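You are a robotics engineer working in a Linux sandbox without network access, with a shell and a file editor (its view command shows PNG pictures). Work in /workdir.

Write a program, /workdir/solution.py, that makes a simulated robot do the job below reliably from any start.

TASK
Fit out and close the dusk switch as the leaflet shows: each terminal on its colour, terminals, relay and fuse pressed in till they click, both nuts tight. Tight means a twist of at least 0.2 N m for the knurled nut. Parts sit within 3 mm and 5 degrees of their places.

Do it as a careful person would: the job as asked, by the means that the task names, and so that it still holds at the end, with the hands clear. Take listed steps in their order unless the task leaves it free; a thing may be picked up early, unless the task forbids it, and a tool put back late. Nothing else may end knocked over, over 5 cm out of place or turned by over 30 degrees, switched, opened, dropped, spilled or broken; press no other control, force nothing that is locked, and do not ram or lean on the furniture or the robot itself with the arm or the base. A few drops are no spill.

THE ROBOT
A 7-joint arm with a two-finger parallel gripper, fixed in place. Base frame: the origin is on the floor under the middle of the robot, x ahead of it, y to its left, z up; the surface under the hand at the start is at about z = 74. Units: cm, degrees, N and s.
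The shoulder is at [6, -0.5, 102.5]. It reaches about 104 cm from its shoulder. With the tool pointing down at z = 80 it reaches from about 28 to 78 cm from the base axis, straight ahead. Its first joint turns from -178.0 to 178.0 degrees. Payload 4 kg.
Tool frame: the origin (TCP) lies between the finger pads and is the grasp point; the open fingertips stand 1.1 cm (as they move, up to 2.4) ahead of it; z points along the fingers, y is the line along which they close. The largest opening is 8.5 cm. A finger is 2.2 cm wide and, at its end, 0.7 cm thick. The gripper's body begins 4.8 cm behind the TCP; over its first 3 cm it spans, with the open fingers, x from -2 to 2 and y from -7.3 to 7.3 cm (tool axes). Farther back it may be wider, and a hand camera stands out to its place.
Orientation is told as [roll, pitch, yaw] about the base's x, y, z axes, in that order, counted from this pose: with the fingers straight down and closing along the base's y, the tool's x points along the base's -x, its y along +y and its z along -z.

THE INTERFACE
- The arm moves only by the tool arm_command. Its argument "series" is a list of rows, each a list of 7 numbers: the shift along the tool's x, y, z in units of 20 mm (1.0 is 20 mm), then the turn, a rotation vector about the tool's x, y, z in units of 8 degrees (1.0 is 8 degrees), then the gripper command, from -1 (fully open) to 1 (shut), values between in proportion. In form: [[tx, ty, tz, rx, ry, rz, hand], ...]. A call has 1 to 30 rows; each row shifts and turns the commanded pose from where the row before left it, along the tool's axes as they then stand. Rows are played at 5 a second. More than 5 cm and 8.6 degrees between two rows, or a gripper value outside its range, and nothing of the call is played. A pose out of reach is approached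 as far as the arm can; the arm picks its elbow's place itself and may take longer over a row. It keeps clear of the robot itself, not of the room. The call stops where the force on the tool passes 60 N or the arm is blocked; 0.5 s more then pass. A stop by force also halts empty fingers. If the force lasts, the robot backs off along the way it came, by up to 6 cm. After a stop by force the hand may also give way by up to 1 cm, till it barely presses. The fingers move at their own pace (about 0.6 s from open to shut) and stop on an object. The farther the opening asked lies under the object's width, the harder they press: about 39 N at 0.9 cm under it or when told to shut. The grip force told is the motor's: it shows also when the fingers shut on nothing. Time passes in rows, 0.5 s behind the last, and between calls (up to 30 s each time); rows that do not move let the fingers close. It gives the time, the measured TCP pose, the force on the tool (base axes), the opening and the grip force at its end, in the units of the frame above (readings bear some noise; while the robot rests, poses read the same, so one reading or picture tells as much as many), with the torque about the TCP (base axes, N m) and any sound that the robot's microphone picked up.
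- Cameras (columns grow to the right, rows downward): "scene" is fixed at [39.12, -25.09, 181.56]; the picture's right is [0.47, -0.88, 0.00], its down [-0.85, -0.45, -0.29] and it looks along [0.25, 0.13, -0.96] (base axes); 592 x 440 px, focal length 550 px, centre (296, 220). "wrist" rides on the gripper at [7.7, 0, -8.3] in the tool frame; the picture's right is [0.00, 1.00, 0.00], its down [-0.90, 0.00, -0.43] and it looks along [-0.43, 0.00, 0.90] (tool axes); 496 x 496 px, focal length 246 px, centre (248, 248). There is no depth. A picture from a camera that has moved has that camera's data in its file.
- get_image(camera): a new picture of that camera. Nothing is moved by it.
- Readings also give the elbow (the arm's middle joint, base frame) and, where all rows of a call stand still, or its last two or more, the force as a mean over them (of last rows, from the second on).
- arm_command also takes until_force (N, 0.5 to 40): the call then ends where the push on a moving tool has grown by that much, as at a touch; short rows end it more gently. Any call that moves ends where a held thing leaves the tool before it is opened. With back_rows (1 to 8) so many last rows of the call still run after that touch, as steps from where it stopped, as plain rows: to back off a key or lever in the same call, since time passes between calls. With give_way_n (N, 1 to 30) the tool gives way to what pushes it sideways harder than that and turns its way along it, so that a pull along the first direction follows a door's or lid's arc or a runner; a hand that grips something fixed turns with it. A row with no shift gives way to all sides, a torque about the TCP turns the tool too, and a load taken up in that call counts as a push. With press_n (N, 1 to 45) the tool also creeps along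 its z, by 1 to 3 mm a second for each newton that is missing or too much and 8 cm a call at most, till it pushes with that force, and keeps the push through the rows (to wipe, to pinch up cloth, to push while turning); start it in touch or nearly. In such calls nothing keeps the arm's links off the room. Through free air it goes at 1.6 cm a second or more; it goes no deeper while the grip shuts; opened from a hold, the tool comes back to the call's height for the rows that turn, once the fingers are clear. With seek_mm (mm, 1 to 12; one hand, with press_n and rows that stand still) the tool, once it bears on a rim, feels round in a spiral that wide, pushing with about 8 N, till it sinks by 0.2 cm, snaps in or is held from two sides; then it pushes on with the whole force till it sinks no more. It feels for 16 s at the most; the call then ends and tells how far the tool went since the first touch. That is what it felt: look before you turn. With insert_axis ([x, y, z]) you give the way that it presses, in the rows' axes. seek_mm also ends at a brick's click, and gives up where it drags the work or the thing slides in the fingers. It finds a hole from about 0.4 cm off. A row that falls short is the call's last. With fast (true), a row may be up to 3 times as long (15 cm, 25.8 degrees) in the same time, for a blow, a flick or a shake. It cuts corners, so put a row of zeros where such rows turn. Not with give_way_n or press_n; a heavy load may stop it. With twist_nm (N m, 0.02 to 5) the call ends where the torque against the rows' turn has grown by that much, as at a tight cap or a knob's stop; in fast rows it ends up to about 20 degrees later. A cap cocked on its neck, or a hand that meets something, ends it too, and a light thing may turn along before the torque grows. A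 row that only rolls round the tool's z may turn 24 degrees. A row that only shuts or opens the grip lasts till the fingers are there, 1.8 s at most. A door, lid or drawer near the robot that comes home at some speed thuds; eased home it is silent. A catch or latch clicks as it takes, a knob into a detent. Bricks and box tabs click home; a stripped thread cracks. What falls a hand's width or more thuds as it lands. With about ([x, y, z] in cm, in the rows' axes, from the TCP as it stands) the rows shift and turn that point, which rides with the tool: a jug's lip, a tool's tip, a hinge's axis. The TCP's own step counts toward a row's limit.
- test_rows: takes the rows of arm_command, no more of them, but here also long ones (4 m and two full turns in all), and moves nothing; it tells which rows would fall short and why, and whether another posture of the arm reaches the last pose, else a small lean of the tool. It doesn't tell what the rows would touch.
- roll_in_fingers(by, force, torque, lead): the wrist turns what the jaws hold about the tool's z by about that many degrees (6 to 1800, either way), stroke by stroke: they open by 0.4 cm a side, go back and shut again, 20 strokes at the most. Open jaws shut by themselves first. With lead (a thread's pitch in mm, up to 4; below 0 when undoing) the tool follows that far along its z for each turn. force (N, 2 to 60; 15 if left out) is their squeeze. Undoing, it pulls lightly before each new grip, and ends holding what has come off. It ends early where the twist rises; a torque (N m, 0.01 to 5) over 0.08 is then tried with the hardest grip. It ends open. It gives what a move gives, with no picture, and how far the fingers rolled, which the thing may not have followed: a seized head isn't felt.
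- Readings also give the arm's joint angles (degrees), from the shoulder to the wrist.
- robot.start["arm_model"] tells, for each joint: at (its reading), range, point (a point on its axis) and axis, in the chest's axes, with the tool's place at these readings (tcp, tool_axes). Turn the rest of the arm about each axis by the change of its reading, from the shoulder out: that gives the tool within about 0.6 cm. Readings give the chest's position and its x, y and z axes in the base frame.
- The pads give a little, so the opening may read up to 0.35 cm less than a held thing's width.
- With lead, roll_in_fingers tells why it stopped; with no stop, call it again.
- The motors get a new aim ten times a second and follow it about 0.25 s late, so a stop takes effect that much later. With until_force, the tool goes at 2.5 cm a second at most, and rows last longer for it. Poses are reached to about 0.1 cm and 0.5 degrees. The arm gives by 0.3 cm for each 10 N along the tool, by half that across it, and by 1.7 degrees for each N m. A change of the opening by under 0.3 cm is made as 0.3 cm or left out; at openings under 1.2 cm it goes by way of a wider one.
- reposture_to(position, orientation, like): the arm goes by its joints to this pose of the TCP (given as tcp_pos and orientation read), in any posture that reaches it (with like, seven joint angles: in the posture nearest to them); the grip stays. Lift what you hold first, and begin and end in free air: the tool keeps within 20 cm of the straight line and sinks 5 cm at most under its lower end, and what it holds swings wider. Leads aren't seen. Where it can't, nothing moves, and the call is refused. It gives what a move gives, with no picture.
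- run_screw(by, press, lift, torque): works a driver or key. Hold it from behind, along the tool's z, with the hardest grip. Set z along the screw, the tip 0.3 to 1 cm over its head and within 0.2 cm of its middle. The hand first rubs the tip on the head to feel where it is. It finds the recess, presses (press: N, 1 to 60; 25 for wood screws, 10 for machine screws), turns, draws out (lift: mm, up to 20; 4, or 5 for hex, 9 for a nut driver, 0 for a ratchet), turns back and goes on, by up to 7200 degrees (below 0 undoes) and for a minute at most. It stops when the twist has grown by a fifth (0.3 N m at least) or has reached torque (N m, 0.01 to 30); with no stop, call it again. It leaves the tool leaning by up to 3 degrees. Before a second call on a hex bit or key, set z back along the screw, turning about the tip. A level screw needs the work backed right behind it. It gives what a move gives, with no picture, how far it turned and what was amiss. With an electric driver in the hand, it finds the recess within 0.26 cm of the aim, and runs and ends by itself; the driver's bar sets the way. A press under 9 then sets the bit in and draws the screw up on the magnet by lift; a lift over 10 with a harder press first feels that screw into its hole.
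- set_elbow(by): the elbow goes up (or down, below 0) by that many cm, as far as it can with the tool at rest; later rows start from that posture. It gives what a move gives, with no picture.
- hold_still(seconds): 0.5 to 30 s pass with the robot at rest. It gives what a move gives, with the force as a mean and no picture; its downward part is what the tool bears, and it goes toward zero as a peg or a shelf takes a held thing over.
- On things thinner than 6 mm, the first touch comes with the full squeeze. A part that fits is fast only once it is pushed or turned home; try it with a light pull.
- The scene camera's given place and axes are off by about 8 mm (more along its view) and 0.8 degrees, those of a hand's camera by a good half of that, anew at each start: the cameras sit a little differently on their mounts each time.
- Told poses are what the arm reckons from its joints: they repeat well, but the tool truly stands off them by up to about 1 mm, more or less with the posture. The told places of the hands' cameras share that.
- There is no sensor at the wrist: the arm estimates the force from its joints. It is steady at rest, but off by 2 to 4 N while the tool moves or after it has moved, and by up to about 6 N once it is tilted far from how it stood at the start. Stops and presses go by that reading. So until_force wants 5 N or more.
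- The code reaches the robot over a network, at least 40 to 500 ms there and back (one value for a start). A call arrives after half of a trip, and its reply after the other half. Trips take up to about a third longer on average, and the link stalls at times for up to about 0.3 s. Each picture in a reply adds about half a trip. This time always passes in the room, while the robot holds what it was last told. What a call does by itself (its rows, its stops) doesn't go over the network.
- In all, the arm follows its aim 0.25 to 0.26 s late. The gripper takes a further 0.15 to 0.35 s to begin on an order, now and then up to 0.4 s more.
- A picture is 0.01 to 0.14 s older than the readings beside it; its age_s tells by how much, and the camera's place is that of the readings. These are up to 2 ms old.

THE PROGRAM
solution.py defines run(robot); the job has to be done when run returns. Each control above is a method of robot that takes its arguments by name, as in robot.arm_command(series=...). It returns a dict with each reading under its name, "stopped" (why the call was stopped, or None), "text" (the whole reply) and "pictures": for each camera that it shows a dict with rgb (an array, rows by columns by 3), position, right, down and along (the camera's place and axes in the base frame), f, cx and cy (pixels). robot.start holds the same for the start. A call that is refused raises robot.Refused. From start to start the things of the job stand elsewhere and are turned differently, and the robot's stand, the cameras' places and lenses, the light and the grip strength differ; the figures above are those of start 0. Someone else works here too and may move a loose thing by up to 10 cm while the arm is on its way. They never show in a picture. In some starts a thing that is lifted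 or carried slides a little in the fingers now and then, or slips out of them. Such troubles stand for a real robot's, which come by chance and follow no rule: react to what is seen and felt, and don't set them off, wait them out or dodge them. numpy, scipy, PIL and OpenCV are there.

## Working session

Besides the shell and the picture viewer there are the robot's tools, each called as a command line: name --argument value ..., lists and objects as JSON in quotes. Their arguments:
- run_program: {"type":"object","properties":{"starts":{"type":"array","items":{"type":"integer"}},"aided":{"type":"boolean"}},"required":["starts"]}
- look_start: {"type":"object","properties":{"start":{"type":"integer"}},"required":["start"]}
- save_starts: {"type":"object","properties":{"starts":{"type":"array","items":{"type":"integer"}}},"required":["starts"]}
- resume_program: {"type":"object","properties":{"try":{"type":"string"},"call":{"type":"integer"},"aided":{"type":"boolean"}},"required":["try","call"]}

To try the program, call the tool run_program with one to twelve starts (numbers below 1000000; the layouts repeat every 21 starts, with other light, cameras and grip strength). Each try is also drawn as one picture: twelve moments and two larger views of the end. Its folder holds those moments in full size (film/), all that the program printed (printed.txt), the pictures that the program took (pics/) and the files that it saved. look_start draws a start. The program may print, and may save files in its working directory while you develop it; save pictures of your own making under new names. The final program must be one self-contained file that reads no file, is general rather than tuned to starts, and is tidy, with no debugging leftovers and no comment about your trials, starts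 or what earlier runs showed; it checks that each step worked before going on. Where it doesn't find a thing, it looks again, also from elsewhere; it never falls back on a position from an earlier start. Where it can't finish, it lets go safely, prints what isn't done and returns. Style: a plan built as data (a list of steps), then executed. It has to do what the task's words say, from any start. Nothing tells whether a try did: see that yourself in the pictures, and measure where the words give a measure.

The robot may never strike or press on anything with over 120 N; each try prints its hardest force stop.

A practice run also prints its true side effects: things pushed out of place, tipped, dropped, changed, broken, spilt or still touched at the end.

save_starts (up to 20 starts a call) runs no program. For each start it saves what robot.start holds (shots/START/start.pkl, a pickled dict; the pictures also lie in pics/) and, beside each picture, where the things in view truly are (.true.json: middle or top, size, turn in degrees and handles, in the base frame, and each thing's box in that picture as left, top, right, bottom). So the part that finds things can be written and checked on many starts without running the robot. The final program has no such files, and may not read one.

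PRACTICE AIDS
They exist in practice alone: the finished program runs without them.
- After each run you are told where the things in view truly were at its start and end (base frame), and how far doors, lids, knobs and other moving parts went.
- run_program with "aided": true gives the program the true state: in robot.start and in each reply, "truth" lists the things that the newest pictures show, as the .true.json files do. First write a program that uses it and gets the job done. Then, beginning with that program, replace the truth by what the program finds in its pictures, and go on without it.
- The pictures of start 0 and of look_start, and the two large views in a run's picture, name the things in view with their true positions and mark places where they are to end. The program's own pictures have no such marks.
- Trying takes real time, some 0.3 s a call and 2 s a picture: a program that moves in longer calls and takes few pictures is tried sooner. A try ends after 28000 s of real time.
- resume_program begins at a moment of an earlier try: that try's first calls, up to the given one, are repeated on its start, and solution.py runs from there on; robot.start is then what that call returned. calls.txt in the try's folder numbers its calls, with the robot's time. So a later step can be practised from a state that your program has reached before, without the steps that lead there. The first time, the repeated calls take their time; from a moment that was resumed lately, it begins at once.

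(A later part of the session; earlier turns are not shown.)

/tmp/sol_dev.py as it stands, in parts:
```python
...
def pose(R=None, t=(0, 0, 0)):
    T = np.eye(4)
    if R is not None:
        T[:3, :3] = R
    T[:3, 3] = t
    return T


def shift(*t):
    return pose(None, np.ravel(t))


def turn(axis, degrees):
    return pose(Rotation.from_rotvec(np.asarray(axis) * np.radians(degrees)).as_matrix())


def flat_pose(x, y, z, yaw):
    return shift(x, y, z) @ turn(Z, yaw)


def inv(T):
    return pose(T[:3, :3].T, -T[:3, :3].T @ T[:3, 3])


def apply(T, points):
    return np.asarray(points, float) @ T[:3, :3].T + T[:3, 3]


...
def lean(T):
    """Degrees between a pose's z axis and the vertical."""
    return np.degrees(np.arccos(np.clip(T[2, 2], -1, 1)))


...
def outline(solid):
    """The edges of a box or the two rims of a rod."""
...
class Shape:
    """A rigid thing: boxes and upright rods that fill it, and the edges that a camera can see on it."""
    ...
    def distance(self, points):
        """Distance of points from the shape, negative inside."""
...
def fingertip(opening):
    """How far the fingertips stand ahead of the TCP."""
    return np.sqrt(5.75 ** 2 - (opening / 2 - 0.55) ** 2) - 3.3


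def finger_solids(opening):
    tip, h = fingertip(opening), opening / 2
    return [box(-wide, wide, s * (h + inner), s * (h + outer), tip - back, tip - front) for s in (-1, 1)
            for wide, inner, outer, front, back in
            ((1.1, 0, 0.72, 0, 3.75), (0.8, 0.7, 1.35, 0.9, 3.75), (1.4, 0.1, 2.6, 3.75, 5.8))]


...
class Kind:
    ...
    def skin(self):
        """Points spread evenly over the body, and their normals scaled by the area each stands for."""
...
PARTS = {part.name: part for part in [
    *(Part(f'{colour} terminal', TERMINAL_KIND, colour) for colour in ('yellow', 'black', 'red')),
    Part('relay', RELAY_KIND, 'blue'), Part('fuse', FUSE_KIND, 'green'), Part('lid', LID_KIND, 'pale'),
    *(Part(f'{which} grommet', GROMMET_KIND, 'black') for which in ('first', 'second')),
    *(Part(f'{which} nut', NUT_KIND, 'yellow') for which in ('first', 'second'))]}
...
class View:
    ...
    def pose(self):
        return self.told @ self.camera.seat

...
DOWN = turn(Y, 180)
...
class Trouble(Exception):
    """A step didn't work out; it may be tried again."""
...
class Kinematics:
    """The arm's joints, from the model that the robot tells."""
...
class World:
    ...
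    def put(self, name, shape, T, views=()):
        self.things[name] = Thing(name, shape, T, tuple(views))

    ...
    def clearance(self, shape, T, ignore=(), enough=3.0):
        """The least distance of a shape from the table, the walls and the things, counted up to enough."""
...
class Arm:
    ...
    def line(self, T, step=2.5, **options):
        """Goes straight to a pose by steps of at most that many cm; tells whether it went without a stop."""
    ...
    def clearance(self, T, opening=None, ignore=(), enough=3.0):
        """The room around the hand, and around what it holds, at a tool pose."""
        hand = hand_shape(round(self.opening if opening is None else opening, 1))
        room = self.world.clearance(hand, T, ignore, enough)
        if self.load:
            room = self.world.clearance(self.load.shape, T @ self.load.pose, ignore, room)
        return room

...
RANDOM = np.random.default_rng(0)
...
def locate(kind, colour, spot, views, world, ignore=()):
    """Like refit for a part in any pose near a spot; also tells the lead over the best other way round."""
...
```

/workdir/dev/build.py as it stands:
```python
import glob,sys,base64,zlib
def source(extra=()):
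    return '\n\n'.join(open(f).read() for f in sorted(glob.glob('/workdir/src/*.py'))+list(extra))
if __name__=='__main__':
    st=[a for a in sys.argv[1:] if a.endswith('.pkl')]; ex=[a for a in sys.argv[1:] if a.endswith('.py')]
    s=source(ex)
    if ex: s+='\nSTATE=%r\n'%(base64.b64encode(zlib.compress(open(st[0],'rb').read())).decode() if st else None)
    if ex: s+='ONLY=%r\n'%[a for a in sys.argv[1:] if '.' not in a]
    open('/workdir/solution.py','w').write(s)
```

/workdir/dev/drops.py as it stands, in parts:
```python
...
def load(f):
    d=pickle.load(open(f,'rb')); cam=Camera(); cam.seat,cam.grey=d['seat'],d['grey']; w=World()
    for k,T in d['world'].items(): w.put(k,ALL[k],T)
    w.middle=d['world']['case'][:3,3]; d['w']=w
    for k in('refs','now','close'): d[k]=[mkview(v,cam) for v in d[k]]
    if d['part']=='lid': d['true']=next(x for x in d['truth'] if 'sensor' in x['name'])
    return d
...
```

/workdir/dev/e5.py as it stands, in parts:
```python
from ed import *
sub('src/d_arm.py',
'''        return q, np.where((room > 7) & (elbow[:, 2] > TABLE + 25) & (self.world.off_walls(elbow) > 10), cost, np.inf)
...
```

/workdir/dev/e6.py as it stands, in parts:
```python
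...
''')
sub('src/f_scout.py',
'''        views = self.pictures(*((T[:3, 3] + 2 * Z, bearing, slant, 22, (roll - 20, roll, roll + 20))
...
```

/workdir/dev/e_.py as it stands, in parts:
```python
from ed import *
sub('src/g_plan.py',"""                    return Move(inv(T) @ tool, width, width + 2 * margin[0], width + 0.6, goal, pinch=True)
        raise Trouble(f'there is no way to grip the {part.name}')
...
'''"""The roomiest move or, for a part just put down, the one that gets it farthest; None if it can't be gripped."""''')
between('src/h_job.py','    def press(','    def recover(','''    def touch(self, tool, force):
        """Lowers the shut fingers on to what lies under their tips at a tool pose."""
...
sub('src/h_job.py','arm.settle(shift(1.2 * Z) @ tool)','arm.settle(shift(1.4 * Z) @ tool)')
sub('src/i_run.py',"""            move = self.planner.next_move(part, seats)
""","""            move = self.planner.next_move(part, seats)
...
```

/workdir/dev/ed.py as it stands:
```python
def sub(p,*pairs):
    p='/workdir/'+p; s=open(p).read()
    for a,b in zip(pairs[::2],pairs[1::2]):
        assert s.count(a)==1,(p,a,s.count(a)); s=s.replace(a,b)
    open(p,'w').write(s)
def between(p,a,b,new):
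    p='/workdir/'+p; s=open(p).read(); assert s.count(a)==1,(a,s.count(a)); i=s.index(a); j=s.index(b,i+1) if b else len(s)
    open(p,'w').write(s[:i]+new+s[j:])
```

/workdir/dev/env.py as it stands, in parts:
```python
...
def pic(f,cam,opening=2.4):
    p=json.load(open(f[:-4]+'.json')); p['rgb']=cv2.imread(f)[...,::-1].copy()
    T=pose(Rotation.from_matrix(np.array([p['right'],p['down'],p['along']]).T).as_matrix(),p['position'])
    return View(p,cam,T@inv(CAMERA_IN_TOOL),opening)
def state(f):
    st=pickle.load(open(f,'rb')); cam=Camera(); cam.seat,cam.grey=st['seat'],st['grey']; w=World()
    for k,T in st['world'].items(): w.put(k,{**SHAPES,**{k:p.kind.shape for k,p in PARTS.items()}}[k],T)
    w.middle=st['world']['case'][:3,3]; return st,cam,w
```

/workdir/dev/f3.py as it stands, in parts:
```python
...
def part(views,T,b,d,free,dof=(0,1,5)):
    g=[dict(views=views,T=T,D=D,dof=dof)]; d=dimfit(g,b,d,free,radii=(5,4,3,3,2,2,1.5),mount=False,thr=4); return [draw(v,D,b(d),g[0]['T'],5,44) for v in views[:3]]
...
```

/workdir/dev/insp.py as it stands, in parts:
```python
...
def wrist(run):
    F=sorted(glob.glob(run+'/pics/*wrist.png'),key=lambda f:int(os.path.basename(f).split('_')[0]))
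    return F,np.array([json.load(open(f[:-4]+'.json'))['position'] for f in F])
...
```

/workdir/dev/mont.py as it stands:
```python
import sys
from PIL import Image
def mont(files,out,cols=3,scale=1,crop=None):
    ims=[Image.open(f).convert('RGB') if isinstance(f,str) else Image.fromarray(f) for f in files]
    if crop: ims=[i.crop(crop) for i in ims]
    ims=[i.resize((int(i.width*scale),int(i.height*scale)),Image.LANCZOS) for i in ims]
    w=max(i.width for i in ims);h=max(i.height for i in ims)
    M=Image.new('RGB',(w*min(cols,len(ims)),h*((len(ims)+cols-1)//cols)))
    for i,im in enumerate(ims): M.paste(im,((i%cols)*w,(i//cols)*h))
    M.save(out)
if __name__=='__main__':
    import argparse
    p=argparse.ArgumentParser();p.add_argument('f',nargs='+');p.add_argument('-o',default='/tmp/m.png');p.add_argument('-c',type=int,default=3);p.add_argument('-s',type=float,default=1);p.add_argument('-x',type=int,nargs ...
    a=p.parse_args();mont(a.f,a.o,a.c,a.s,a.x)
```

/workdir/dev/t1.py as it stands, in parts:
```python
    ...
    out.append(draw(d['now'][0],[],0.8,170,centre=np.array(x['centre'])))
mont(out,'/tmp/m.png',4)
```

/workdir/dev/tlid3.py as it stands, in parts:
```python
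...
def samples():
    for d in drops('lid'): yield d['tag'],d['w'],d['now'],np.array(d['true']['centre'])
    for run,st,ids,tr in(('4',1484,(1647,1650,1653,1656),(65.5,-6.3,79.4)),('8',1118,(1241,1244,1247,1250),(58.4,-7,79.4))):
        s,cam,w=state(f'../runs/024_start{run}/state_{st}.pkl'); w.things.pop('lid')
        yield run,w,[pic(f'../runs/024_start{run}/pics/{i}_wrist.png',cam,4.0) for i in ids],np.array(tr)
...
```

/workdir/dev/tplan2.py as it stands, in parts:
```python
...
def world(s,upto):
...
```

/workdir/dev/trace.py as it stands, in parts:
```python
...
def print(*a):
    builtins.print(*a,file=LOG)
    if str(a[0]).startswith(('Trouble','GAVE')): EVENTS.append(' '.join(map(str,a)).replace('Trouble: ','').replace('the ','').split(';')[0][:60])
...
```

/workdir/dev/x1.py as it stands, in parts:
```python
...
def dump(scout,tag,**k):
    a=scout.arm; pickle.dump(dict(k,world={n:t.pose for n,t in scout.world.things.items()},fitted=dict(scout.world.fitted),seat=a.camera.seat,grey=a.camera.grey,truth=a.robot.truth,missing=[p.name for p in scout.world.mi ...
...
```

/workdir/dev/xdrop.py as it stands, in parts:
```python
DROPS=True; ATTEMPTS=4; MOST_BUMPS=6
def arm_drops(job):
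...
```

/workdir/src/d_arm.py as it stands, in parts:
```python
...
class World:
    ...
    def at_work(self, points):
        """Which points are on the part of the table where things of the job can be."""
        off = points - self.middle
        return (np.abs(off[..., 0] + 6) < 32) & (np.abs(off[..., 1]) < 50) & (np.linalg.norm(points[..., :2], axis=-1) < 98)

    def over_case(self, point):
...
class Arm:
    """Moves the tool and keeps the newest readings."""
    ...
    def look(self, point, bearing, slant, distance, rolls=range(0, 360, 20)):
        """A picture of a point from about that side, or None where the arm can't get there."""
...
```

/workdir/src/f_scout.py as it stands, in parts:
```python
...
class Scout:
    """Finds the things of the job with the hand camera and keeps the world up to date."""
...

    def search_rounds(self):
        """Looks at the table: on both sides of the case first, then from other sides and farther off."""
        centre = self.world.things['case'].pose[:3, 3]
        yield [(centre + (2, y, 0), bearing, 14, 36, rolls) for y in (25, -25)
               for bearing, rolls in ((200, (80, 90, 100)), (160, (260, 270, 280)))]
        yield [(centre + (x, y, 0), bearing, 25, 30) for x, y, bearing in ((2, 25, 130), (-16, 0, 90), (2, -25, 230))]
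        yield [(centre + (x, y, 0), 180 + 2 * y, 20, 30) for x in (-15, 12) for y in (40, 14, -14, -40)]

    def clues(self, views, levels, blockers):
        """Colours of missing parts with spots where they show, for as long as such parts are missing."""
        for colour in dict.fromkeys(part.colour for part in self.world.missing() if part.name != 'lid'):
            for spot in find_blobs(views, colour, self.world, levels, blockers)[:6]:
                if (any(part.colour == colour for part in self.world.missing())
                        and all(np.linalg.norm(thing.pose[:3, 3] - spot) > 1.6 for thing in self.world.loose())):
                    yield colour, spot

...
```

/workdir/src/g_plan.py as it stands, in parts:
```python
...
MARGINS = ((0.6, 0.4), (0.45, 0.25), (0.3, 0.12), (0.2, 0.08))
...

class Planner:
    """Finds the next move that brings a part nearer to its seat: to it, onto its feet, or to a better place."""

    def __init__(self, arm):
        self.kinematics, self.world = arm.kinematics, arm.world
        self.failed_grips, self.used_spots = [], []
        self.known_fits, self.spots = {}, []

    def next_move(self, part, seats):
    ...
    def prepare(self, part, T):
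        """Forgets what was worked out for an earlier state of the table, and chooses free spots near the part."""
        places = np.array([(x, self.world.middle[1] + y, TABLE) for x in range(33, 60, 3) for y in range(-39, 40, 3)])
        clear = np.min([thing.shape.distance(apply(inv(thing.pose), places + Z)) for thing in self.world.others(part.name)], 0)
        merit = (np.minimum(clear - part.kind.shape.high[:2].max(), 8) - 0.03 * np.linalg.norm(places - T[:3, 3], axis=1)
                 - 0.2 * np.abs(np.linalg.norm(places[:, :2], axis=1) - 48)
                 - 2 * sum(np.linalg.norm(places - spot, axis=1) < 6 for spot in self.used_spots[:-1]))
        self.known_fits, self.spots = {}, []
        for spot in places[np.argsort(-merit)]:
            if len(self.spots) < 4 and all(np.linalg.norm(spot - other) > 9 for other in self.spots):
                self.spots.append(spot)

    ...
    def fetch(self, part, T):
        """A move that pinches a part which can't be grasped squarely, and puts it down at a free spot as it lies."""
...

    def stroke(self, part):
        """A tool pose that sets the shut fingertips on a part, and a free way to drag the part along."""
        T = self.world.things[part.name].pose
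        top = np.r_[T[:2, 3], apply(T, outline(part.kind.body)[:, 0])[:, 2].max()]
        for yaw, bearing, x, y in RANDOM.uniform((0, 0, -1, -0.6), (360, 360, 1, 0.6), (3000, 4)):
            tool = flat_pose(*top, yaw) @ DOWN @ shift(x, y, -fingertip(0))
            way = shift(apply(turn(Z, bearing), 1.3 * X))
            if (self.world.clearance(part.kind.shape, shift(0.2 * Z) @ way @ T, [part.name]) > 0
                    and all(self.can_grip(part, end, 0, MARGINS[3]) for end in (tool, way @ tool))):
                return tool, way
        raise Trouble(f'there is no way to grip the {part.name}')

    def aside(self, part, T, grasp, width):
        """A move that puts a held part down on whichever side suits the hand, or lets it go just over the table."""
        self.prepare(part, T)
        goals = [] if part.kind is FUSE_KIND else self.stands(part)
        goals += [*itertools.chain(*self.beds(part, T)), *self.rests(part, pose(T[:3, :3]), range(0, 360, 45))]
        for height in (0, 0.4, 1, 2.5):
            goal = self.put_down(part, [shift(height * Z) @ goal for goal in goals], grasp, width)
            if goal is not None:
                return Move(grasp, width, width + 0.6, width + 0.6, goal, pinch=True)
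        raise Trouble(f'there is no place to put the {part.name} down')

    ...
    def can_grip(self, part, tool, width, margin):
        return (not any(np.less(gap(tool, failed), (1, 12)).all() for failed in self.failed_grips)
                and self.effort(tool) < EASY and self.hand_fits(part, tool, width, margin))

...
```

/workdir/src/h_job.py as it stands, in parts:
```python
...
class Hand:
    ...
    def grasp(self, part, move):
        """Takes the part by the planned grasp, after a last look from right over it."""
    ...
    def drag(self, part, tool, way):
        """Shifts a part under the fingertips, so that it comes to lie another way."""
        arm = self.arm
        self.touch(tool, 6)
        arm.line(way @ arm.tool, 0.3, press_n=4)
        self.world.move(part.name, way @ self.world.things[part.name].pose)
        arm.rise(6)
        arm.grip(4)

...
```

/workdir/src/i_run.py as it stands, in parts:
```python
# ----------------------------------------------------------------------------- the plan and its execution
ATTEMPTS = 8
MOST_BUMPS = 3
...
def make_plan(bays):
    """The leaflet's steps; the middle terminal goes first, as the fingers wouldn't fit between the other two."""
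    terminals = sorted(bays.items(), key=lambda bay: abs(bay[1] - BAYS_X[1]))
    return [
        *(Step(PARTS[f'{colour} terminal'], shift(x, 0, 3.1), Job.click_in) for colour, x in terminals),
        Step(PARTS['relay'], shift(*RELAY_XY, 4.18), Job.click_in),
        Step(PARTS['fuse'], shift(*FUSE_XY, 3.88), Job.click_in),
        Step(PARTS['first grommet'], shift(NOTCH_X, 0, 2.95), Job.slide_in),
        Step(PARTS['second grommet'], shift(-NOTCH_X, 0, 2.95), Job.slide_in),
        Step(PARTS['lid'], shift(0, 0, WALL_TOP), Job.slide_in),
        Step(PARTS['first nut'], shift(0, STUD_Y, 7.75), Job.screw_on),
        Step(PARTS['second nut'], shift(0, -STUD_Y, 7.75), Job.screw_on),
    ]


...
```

```bash
cd /workdir/dev; cat > e1.py <<'E'
from ed import *
between('src/g_plan.py','    def stroke(self','    def aside(','''    def stroke(self, part):
        """A tool pose that sets the shut fingertips on a part, and a free way along which to drag it to more room."""
        T, shape = self.world.things[part.name].pose, part.kind.shape

        def room(way, rise):
            return self.world.clearance(shape, shift(way + rise * Z) @ T, [part.name])

        ways = [apply(turn(Z, bearing), length * X) for length in (0.6, 1.2, 2, 2.8) for bearing in range(0, 360, 15)]
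        ways = [way for way in ways if min(room(way / 2, 0.25), room(way, 0.25)) > 0]
        ways.sort(key=lambda way: RANDOM.normal() * 0.1 - room(way, 1.2) - 0.1 * np.linalg.norm(way))
        for tools in itertools.repeat(list(touches(part.kind, T)), 1):
            tools = [tool for tool in tools if self.can_grip(part, tool, 0, MARGINS[3])][:25]
            for way, tool in itertools.product(ways, tools):
                if all(self.can_grip(part, shift(k * way) @ tool, 0, MARGINS[3]) for k in (1, 0.5)):
                    return tool, shift(way)
        raise Trouble(f'there is no way to grip the {part.name}')

''')
sub('src/g_plan.py','''        for tools in itertools.repeat(list(touches(part.kind, T)), 1):
            tools = [tool for tool in tools if self.can_grip(part, tool, 0, MARGINS[3])][:25]
            for way, tool in itertools.product(ways, tools):
                if all(self.can_grip(part, shift(k * way) @ tool, 0, MARGINS[3]) for k in (1, 0.5)):
                    return tool, shift(way)
''','''        tools = itertools.islice((tool for tool in touches(part.kind, T) if self.can_grip(part, tool, 0, MARGINS[3])), 25)
        for way, tool in itertools.product(ways, tools):
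            if all(self.can_grip(part, shift(k * way) @ tool, 0, MARGINS[3]) for k in (1, 0.5)):
                return tool, shift(way)
''','''class Planner:''','''def touches(kind, T):
    """Random tool poses, leaning more and more, in which the shut fingertips rest on a part's body."""
    tips, points = Shape(finger_solids(0)), apply(T, np.r_[kind.skin[0], outline(kind.body)[:, 0]])
    for slant in np.linspace(0, 30, 3000):
        bearing, yaw = RANDOM.uniform(0, 360, 2)
        aim = turn(Z, bearing) @ turn(Y, slant) @ turn(Z, yaw) @ DOWN @ shift(0, 0, -fingertip(0))
        tool = shift(*(T[:2, 3] + RANDOM.uniform(-1.2, 1.2, 2)), points[:, 2].max() + 0.8) @ aim
        for _ in range(6):
            away = tips.distance(apply(inv(tool), points)).min()
            tool = shift(-away * Z) @ tool
        if away < 0.03:
            yield tool


class Planner:''')
sub('src/h_job.py','''        arm.line(way @ arm.tool, 0.3, press_n=4)''','''        arm.line(way @ arm.tool, 0.3, press_n=4, insert_axis=(-Z @ arm.tool[:3, :3]).tolist())''')
E
python3 e1.py; cat > tstroke.py <<'E'
from insp import *
class A: pass
for run,st,name,n,tr in(('11',771,'fuse',895,(59.7,-9.2,76.9)),('19',994,'second grommet',1164,(60.6,-26.9,76.6))):
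    s,cam,w=state(f'../runs/024_start{run}/state_{st}.pkl'); w.things.pop(name); p=PARTS[name]
    F,P=wrist(f'../runs/024_start{run}'); views=[pic(f,cam,4.0) for f in F[-2:]]
    m,T,_=locate(p.kind,p.colour,np.array(tr),views,w); print(name,m,T[:3,3]); 
    a=A(); a.world=w; a.kinematics=Kinematics(s['start'],w); pl=Planner(a); C=inv(w.things['case'].pose)
    pickle.dump(T,open(f'/tmp/T{run}.pkl','wb'))
    for k in range(5):
        w.put(name,p.kind.shape,T); pl.prepare(p,T); t0=time.time()
        mv=pl.fetch(p,T)
        if mv: print('  grip',mv.width,lean(T@mv.grasp@DOWN)); break
        t1=time.time()
        try: tool,way=pl.stroke(p)
        except Trouble: print('  NONE',time.time()-t1); break
        print('  at',(C@T)[:3,3],'tip',apply(C@tool,fingertip(0)*Z),'lean %d'%lean(tool@DOWN),'way',C[:3,:3]@way[:3,3],'%.0f %.0fs'%(t1-t0,time.time()-t1),flush=True); T=way@T
E
python3 tstroke.py
```

```text
fuse 0.9777821506251574 [60.14 -9.51 76.88]
  at [ 5.21 -2.34  2.82] tip [ 4.36 -1.92  4.06] lean 0 way [-0.09 -0.59  0.  ] 61 0s
  at [ 5.12 -2.94  2.82] tip [ 4.41 -2.28  4.06] lean 0 way [-0.13  1.19  0.  ] 61 1s
  at [ 4.99 -1.74  2.82] tip [ 5.01 -1.39  3.96] lean 0 way [ 0.07 -0.6   0.  ] 61 0s
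  at [ 5.06 -2.34  2.82] tip [ 4.61 -1.99  4.06] lean 0 way [-0.09 -0.59  0.  ] 60 0s
  at [ 4.97 -2.93  2.82] tip [ 4.86 -2.04  4.06] lean 0 way [0.18 1.19 0.  ] 60 0s
second grommet 0.7357179392753646 [ 60.13 -26.49  75.42]
  NONE 7.1469886302948
```

```bash
cd /workdir/dev; grep -n "def stroke" -A18 ../src/g_plan.py; cat > e1.py <<'E'
from ed import *
between('src/g_plan.py','''        def room(way, rise):''','''        tools = itertools.islice''','''        def room(way, rise=0):
            """The room around the part at the end of a way, on which it may ride up a little."""
            return self.world.clearance(shape, shift(way + (0.2 + 0.4 * np.linalg.norm(way) + rise) * Z) @ T, [part.name])

        ways = [apply(turn(Z, bearing), length * X) for length in (0.6, 1.2, 2, 2.8) for bearing in range(0, 360, 15)]
        ways = [way for way in ways if all(room(k * way) > 0 for k in (0.25, 0.5, 1))]
        ways.sort(key=lambda way: 0.15 * RANDOM.normal() - room(way, 0.6))
''')
sub('dev/tstroke.py','''    m,T,_=locate(p.kind,p.colour,np.array(tr),views,w); print(name,m,T[:3,3]); 
''','''    if run!=sys.argv[1]: continue
    T=pickle.load(open('/tmp/T11.pkl','rb')) if run=='11' else w.things['case'].pose@flat_pose(-5.58,-.15,2.6,179.7)
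''','''    pickle.dump(T,open(f'/tmp/T{run}.pkl','wb'))
''','','''flush=True); T=way@T''','''flush=True); T=way@T
        while w.clearance(p.kind.shape,T,[name])<-.05: T=shift(.05*Z)@T''')
E
python3 e1.py; python3 tstroke.py 11 > /tmp/a.txt 2>&1 & python3 tstroke.py 19 > /tmp/b.txt 2>&1; wait; cat /tmp/a.txt; echo; cat /tmp/b.txt
```

```text
145:    def stroke(self, part):
146-        """A tool pose that sets the shut fingertips on a part, and a free way along which to drag it to more room."""
147-        T, shape = self.world.things[part.name].pose, part.kind.shape
148-
149-        def room(way, rise):
150-            return self.world.clearance(shape, shift(way + rise * Z) @ T, [part.name])
151-
152-        ways = [apply(turn(Z, bearing), length * X) for length in (0.6, 1.2, 2, 2.8) for bearing in range(0, 360, 15)]
153-        ways = [way for way in ways if min(room(way / 2, 0.25), room(way, 0.25)) > 0]
154-        ways.sort(key=lambda way: RANDOM.normal() * 0.1 - room(way, 1.2) - 0.1 * np.linalg.norm(way))
155-        tools = itertools.islice((tool for tool in touches(part.kind, T) if self.can_grip(part, tool, 0, MARGINS[3])), 25)
156-        for way, tool in itertools.product(ways, tools):
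157-            if all(self.can_grip(part, shift(k * way) @ tool, 0, MARGINS[3]) for k in (1, 0.5)):
158-                return tool, shift(way)
159-        raise Trouble(f'there is no way to grip the {part.name}')
160-
161-    def aside(self, part, T, grasp, width):
162-        """A move that puts a held part down on whichever side suits the hand, or lets it go just over the table."""
163-        self.prepare(part, T)
  at [ 5.21 -2.34  2.82] tip [ 4.87 -1.96  4.06] lean 0 way [-0.48 -0.36  0.  ] 71 0s
  at [ 4.73 -2.7   3.22] tip [ 5.2  -3.34  4.29] lean 0 way [-0.07  0.6   0.  ] 71 0s
  at [ 4.66 -2.1   3.27] tip [ 3.93 -1.57  4.51] lean 0 way [-0.24 -0.55  0.  ] 72 0s
  at [ 4.42 -2.65  3.47] tip [ 3.74 -2.26  4.71] lean 0 way [-0.47  0.37  0.  ] 72 0s
  grip 3.12799372821961 39.9999999999999

  at [-5.58 -0.15  2.6 ] tip [-6.44 -0.52  4.11] lean 27 way [ 0.01 -2.    0.  ] 60 7s
  at [-5.57 -2.15  2.6 ] tip [-4.62 -2.87  3.75] lean 10 way [-0.16  0.58  0.  ] 61 4s
  grip 2.6617846556879665 20.000000000001723
```

```bash
cd /workdir/dev; sed -i 's/(0.2 + 0.4 \* np.linalg.norm(way) + rise)/(0.2 + 0.6 * np.linalg.norm(way) + rise)/' ../src/g_plan.py; ls ../shots | head -30; ls ../shots/0 ../shots/0/pics; cat > ttab.py <<'E'
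from env import *
import re,collections
ims=[]
for s in (0,1,4,6,8,17):
    d=pickle.load(open(f'../shots/{s}/start.pkl','rb')); p=d['pictures']['scene']
    R=np.array([p['right'],p['down'],p['along']]); xs=np.arange(10,110,.25); ys=np.arange(70,-80,-.25)
    P=np.stack(np.meshgrid(ys,xs[::-1]),-1); W=np.dstack([P[...,1],P[...,0],np.full(P.shape[:2],74.)])
    L=(W-p['position'])@R.T; uv=L[...,:2]/L[...,2:]*p['f']+[p['cx'],p['cy']]
    im=cv2.remap(p['rgb'],uv.astype('f4'),None,cv2.INTER_LINEAR)[...,::-1].copy()
    for x in (20,30,40,50): r=int((110-x)*4); cv2.line(im,(0,r),(600,r),(255,0,0),1); cv2.putText(im,str(x),(2,r-2),0,.4,(255,255,0),1)
    cv2.putText(im,str(s),(5,20),0,.7,(0,0,255),2); ims.append(im)
cv2.imwrite('/tmp/m.png',np.vstack([np.hstack(ims[i:i+2]) for i in (0,2,4)]))
c=collections.Counter()
for f in glob.glob('../runs/02[14]_start*/log.txt'):
    for m in re.finditer(r'goal\[\s*([\d.]+)\s+(-?[\d.]+)[^\]]*\] lean\d+\s+(PINCH )?\d+s',open(f).read()): c[round(float(m[1]))]+=1
print(sorted(c.items()))
E
python3 ttab.py
```

```text
0
1
10
11
12
13
14
15
16
17
18
19
2
3
4
5
6
7
8
9
../shots/0:
pics
start.pkl

../shots/0/pics:
000_scene.json
000_scene.png
000_scene.true.json
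000_wrist.json
000_wrist.png
000_wrist.true.json
[(33, 74), (36, 29), (39, 39), (42, 15), (45, 83), (48, 27), (60, 5), (62, 3), (64, 3), (65, 1), (66, 1), (68, 2), (69, 9), (72, 1), (73, 3), (74, 2)]
```

View /tmp/m.png

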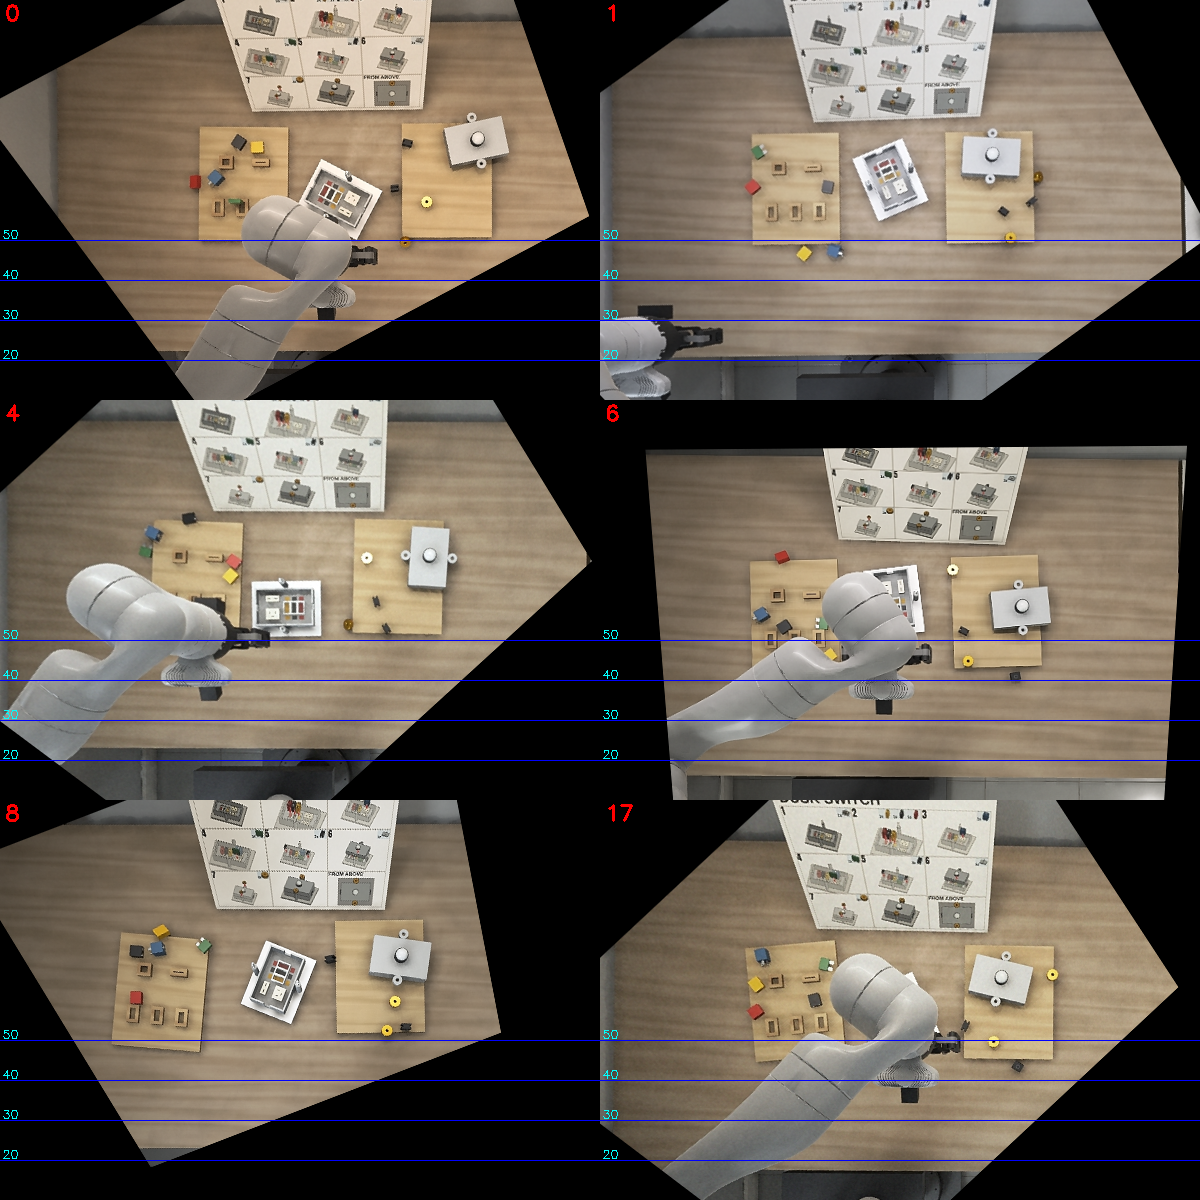

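```bash
cd /workdir/dev; cat > e1.py <<'E'
from ed import *
sub('src/g_plan.py','''                 - 0.2 * np.abs(np.linalg.norm(places[:, :2], axis=1) - 48)
''','''                 - 0.2 * np.abs(np.linalg.norm(places[:, :2], axis=1) - 48) - 0.4 * np.maximum(39 - places[:, 0], 0)
''','''and chooses free spots near the part."""''','''and chooses free spots, off the table's edge."""''')
sub('src/d_arm.py','''        return (np.abs(off[..., 0] + 6) < 32) & (np.abs(off[..., 1]) < 50) & (np.linalg.norm(points[..., :2], axis=-1) < 98)
''','''        in_reach = np.linalg.norm(points[..., :2], axis=-1) < 98
        return in_reach & (points[..., 0] > 25) & (off[..., 0] < 26) & (np.abs(off[..., 1]) < 54)
''')
between('src/f_scout.py','    def search_rounds','    def clues','''    def search_rounds(self):
        """Looks at the table: on both sides of the case first, then at its front, from other sides and farther off."""
        centre = self.world.things['case'].pose[:3, 3]
        front = np.r_[40, centre[1:]]
        yield [(centre + y * Y + 2 * X, bearing, 14, 36, rolls) for y in (25, -25)
               for bearing, rolls in ((200, (80, 90, 100)), (160, (260, 270, 280)))]
        yield [(centre + 25 * Y, 130, 25, 30), *((front + y * Y, 0, 10, 30) for y in (28, 0, -28)), (centre - 25 * Y, 230, 25, 30)]
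        yield [(centre + (x, y, 0), 180 + 2 * y, 20, 30) for x in (-18, 12) for y in (40, 14, -14, -40)]

''')
sub('src/i_run.py','ATTEMPTS = 8','ATTEMPTS = 16')
sub('dev/xdrop.py','ATTEMPTS=4','ATTEMPTS=9')
E
python3 e1.py; cat > tround.py <<'E'
from env import *
class R: pass
for f in sorted(glob.glob('../runs/02[14]_start*')):
    S_=sorted(glob.glob(f+'/state_*.pkl'),key=lambda s:int(s.split('_')[-1][:-4]))[0]
    st,cam,w=state(S_); r=R(); r.start=st['start']; a=Arm(r,w); sc=Scout(a); out=[]
    a.travel=lambda T:None; a.picture=lambda:True
    print(f[8:],w.middle[:2],[''.join('+' if a.look(*l) else '-' for l in looks) for looks in sc.search_rounds()],flush=True)
E
python3 tround.py
```

```text
021_start0 [ 59.44 -12.41] ['++++', '+++++', '++++++++']
021_start10 [ 51.84 -13.15] ['++++', '+++++', '++++++++']
021_start11 [ 56.09 -13.49] ['++++', '+++++', '++++++++']
021_start12 [ 66.09 -18.73] ['+++-', '+++++', '+++++++-']
021_start13 [63.26  0.24] ['++++', '+++++', '++++++++']
021_start14 [ 66.18 -16.62] ['++++', '+++++', '++++++++']
021_start15 [67.93 -5.8 ] ['++++', '+++++', '++++++++']
021_start16 [ 61.49 -13.53] ['++++', '+++++', '++++++++']
021_start17 [55.55 -7.42] ['++++', '+++++', '++++++++']
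021_start18 [57.61 -4.7 ] ['++++', '+++++', '++++++++']
021_start19 [ 59.21 -32.38] ['+++-', '++++-', '+++++++-']
021_start3 [ 63.33 -15.2 ] ['++++', '+++++', '++++++++']
024_start1 [65.91 -2.8 ] ['++++', '+++++', '++++++++']
024_start11 [ 56.08 -13.49] ['++++', '+++++', '++++++++']
024_start14 [ 66.19 -16.63] ['++++', '+++++', '++++++++']
024_start15 [67.92 -5.82] ['++++', '+++++', '++++++++']
024_start17 [55.56 -7.42] ['++++', '+++++', '++++++++']
024_start18 [57.62 -4.7 ] ['++++', '+++++', '++++++++']
024_start19 [ 59.22 -32.39] ['+++-', '++++-', '+++++++-']
024_start4 [56.58 -1.71] ['++++', '+++++', '++++++++']
024_start5 [61.96 -4.7 ] ['++++', '+++++', '++++++++']
024_start6 [61.12 -3.69] ['++++', '+++++', '++++++++']
024_start8 [63.25  0.18] ['++++', '+++++', '++++++++']
024_start9 [ 63.75 -13.21] ['++++', '+++++', '++++++++']
```

```bash
cd /workdir; python3 dev/build.py dev/trace.py dev/x1.py && python3 -c "import ast;ast.parse(open('solution.py').read())" && du -sh runs; df -h /workdir | tail -1
```

```text
8.4G	runs
/dev/vda        252G  9.8G   72G  13% /
```

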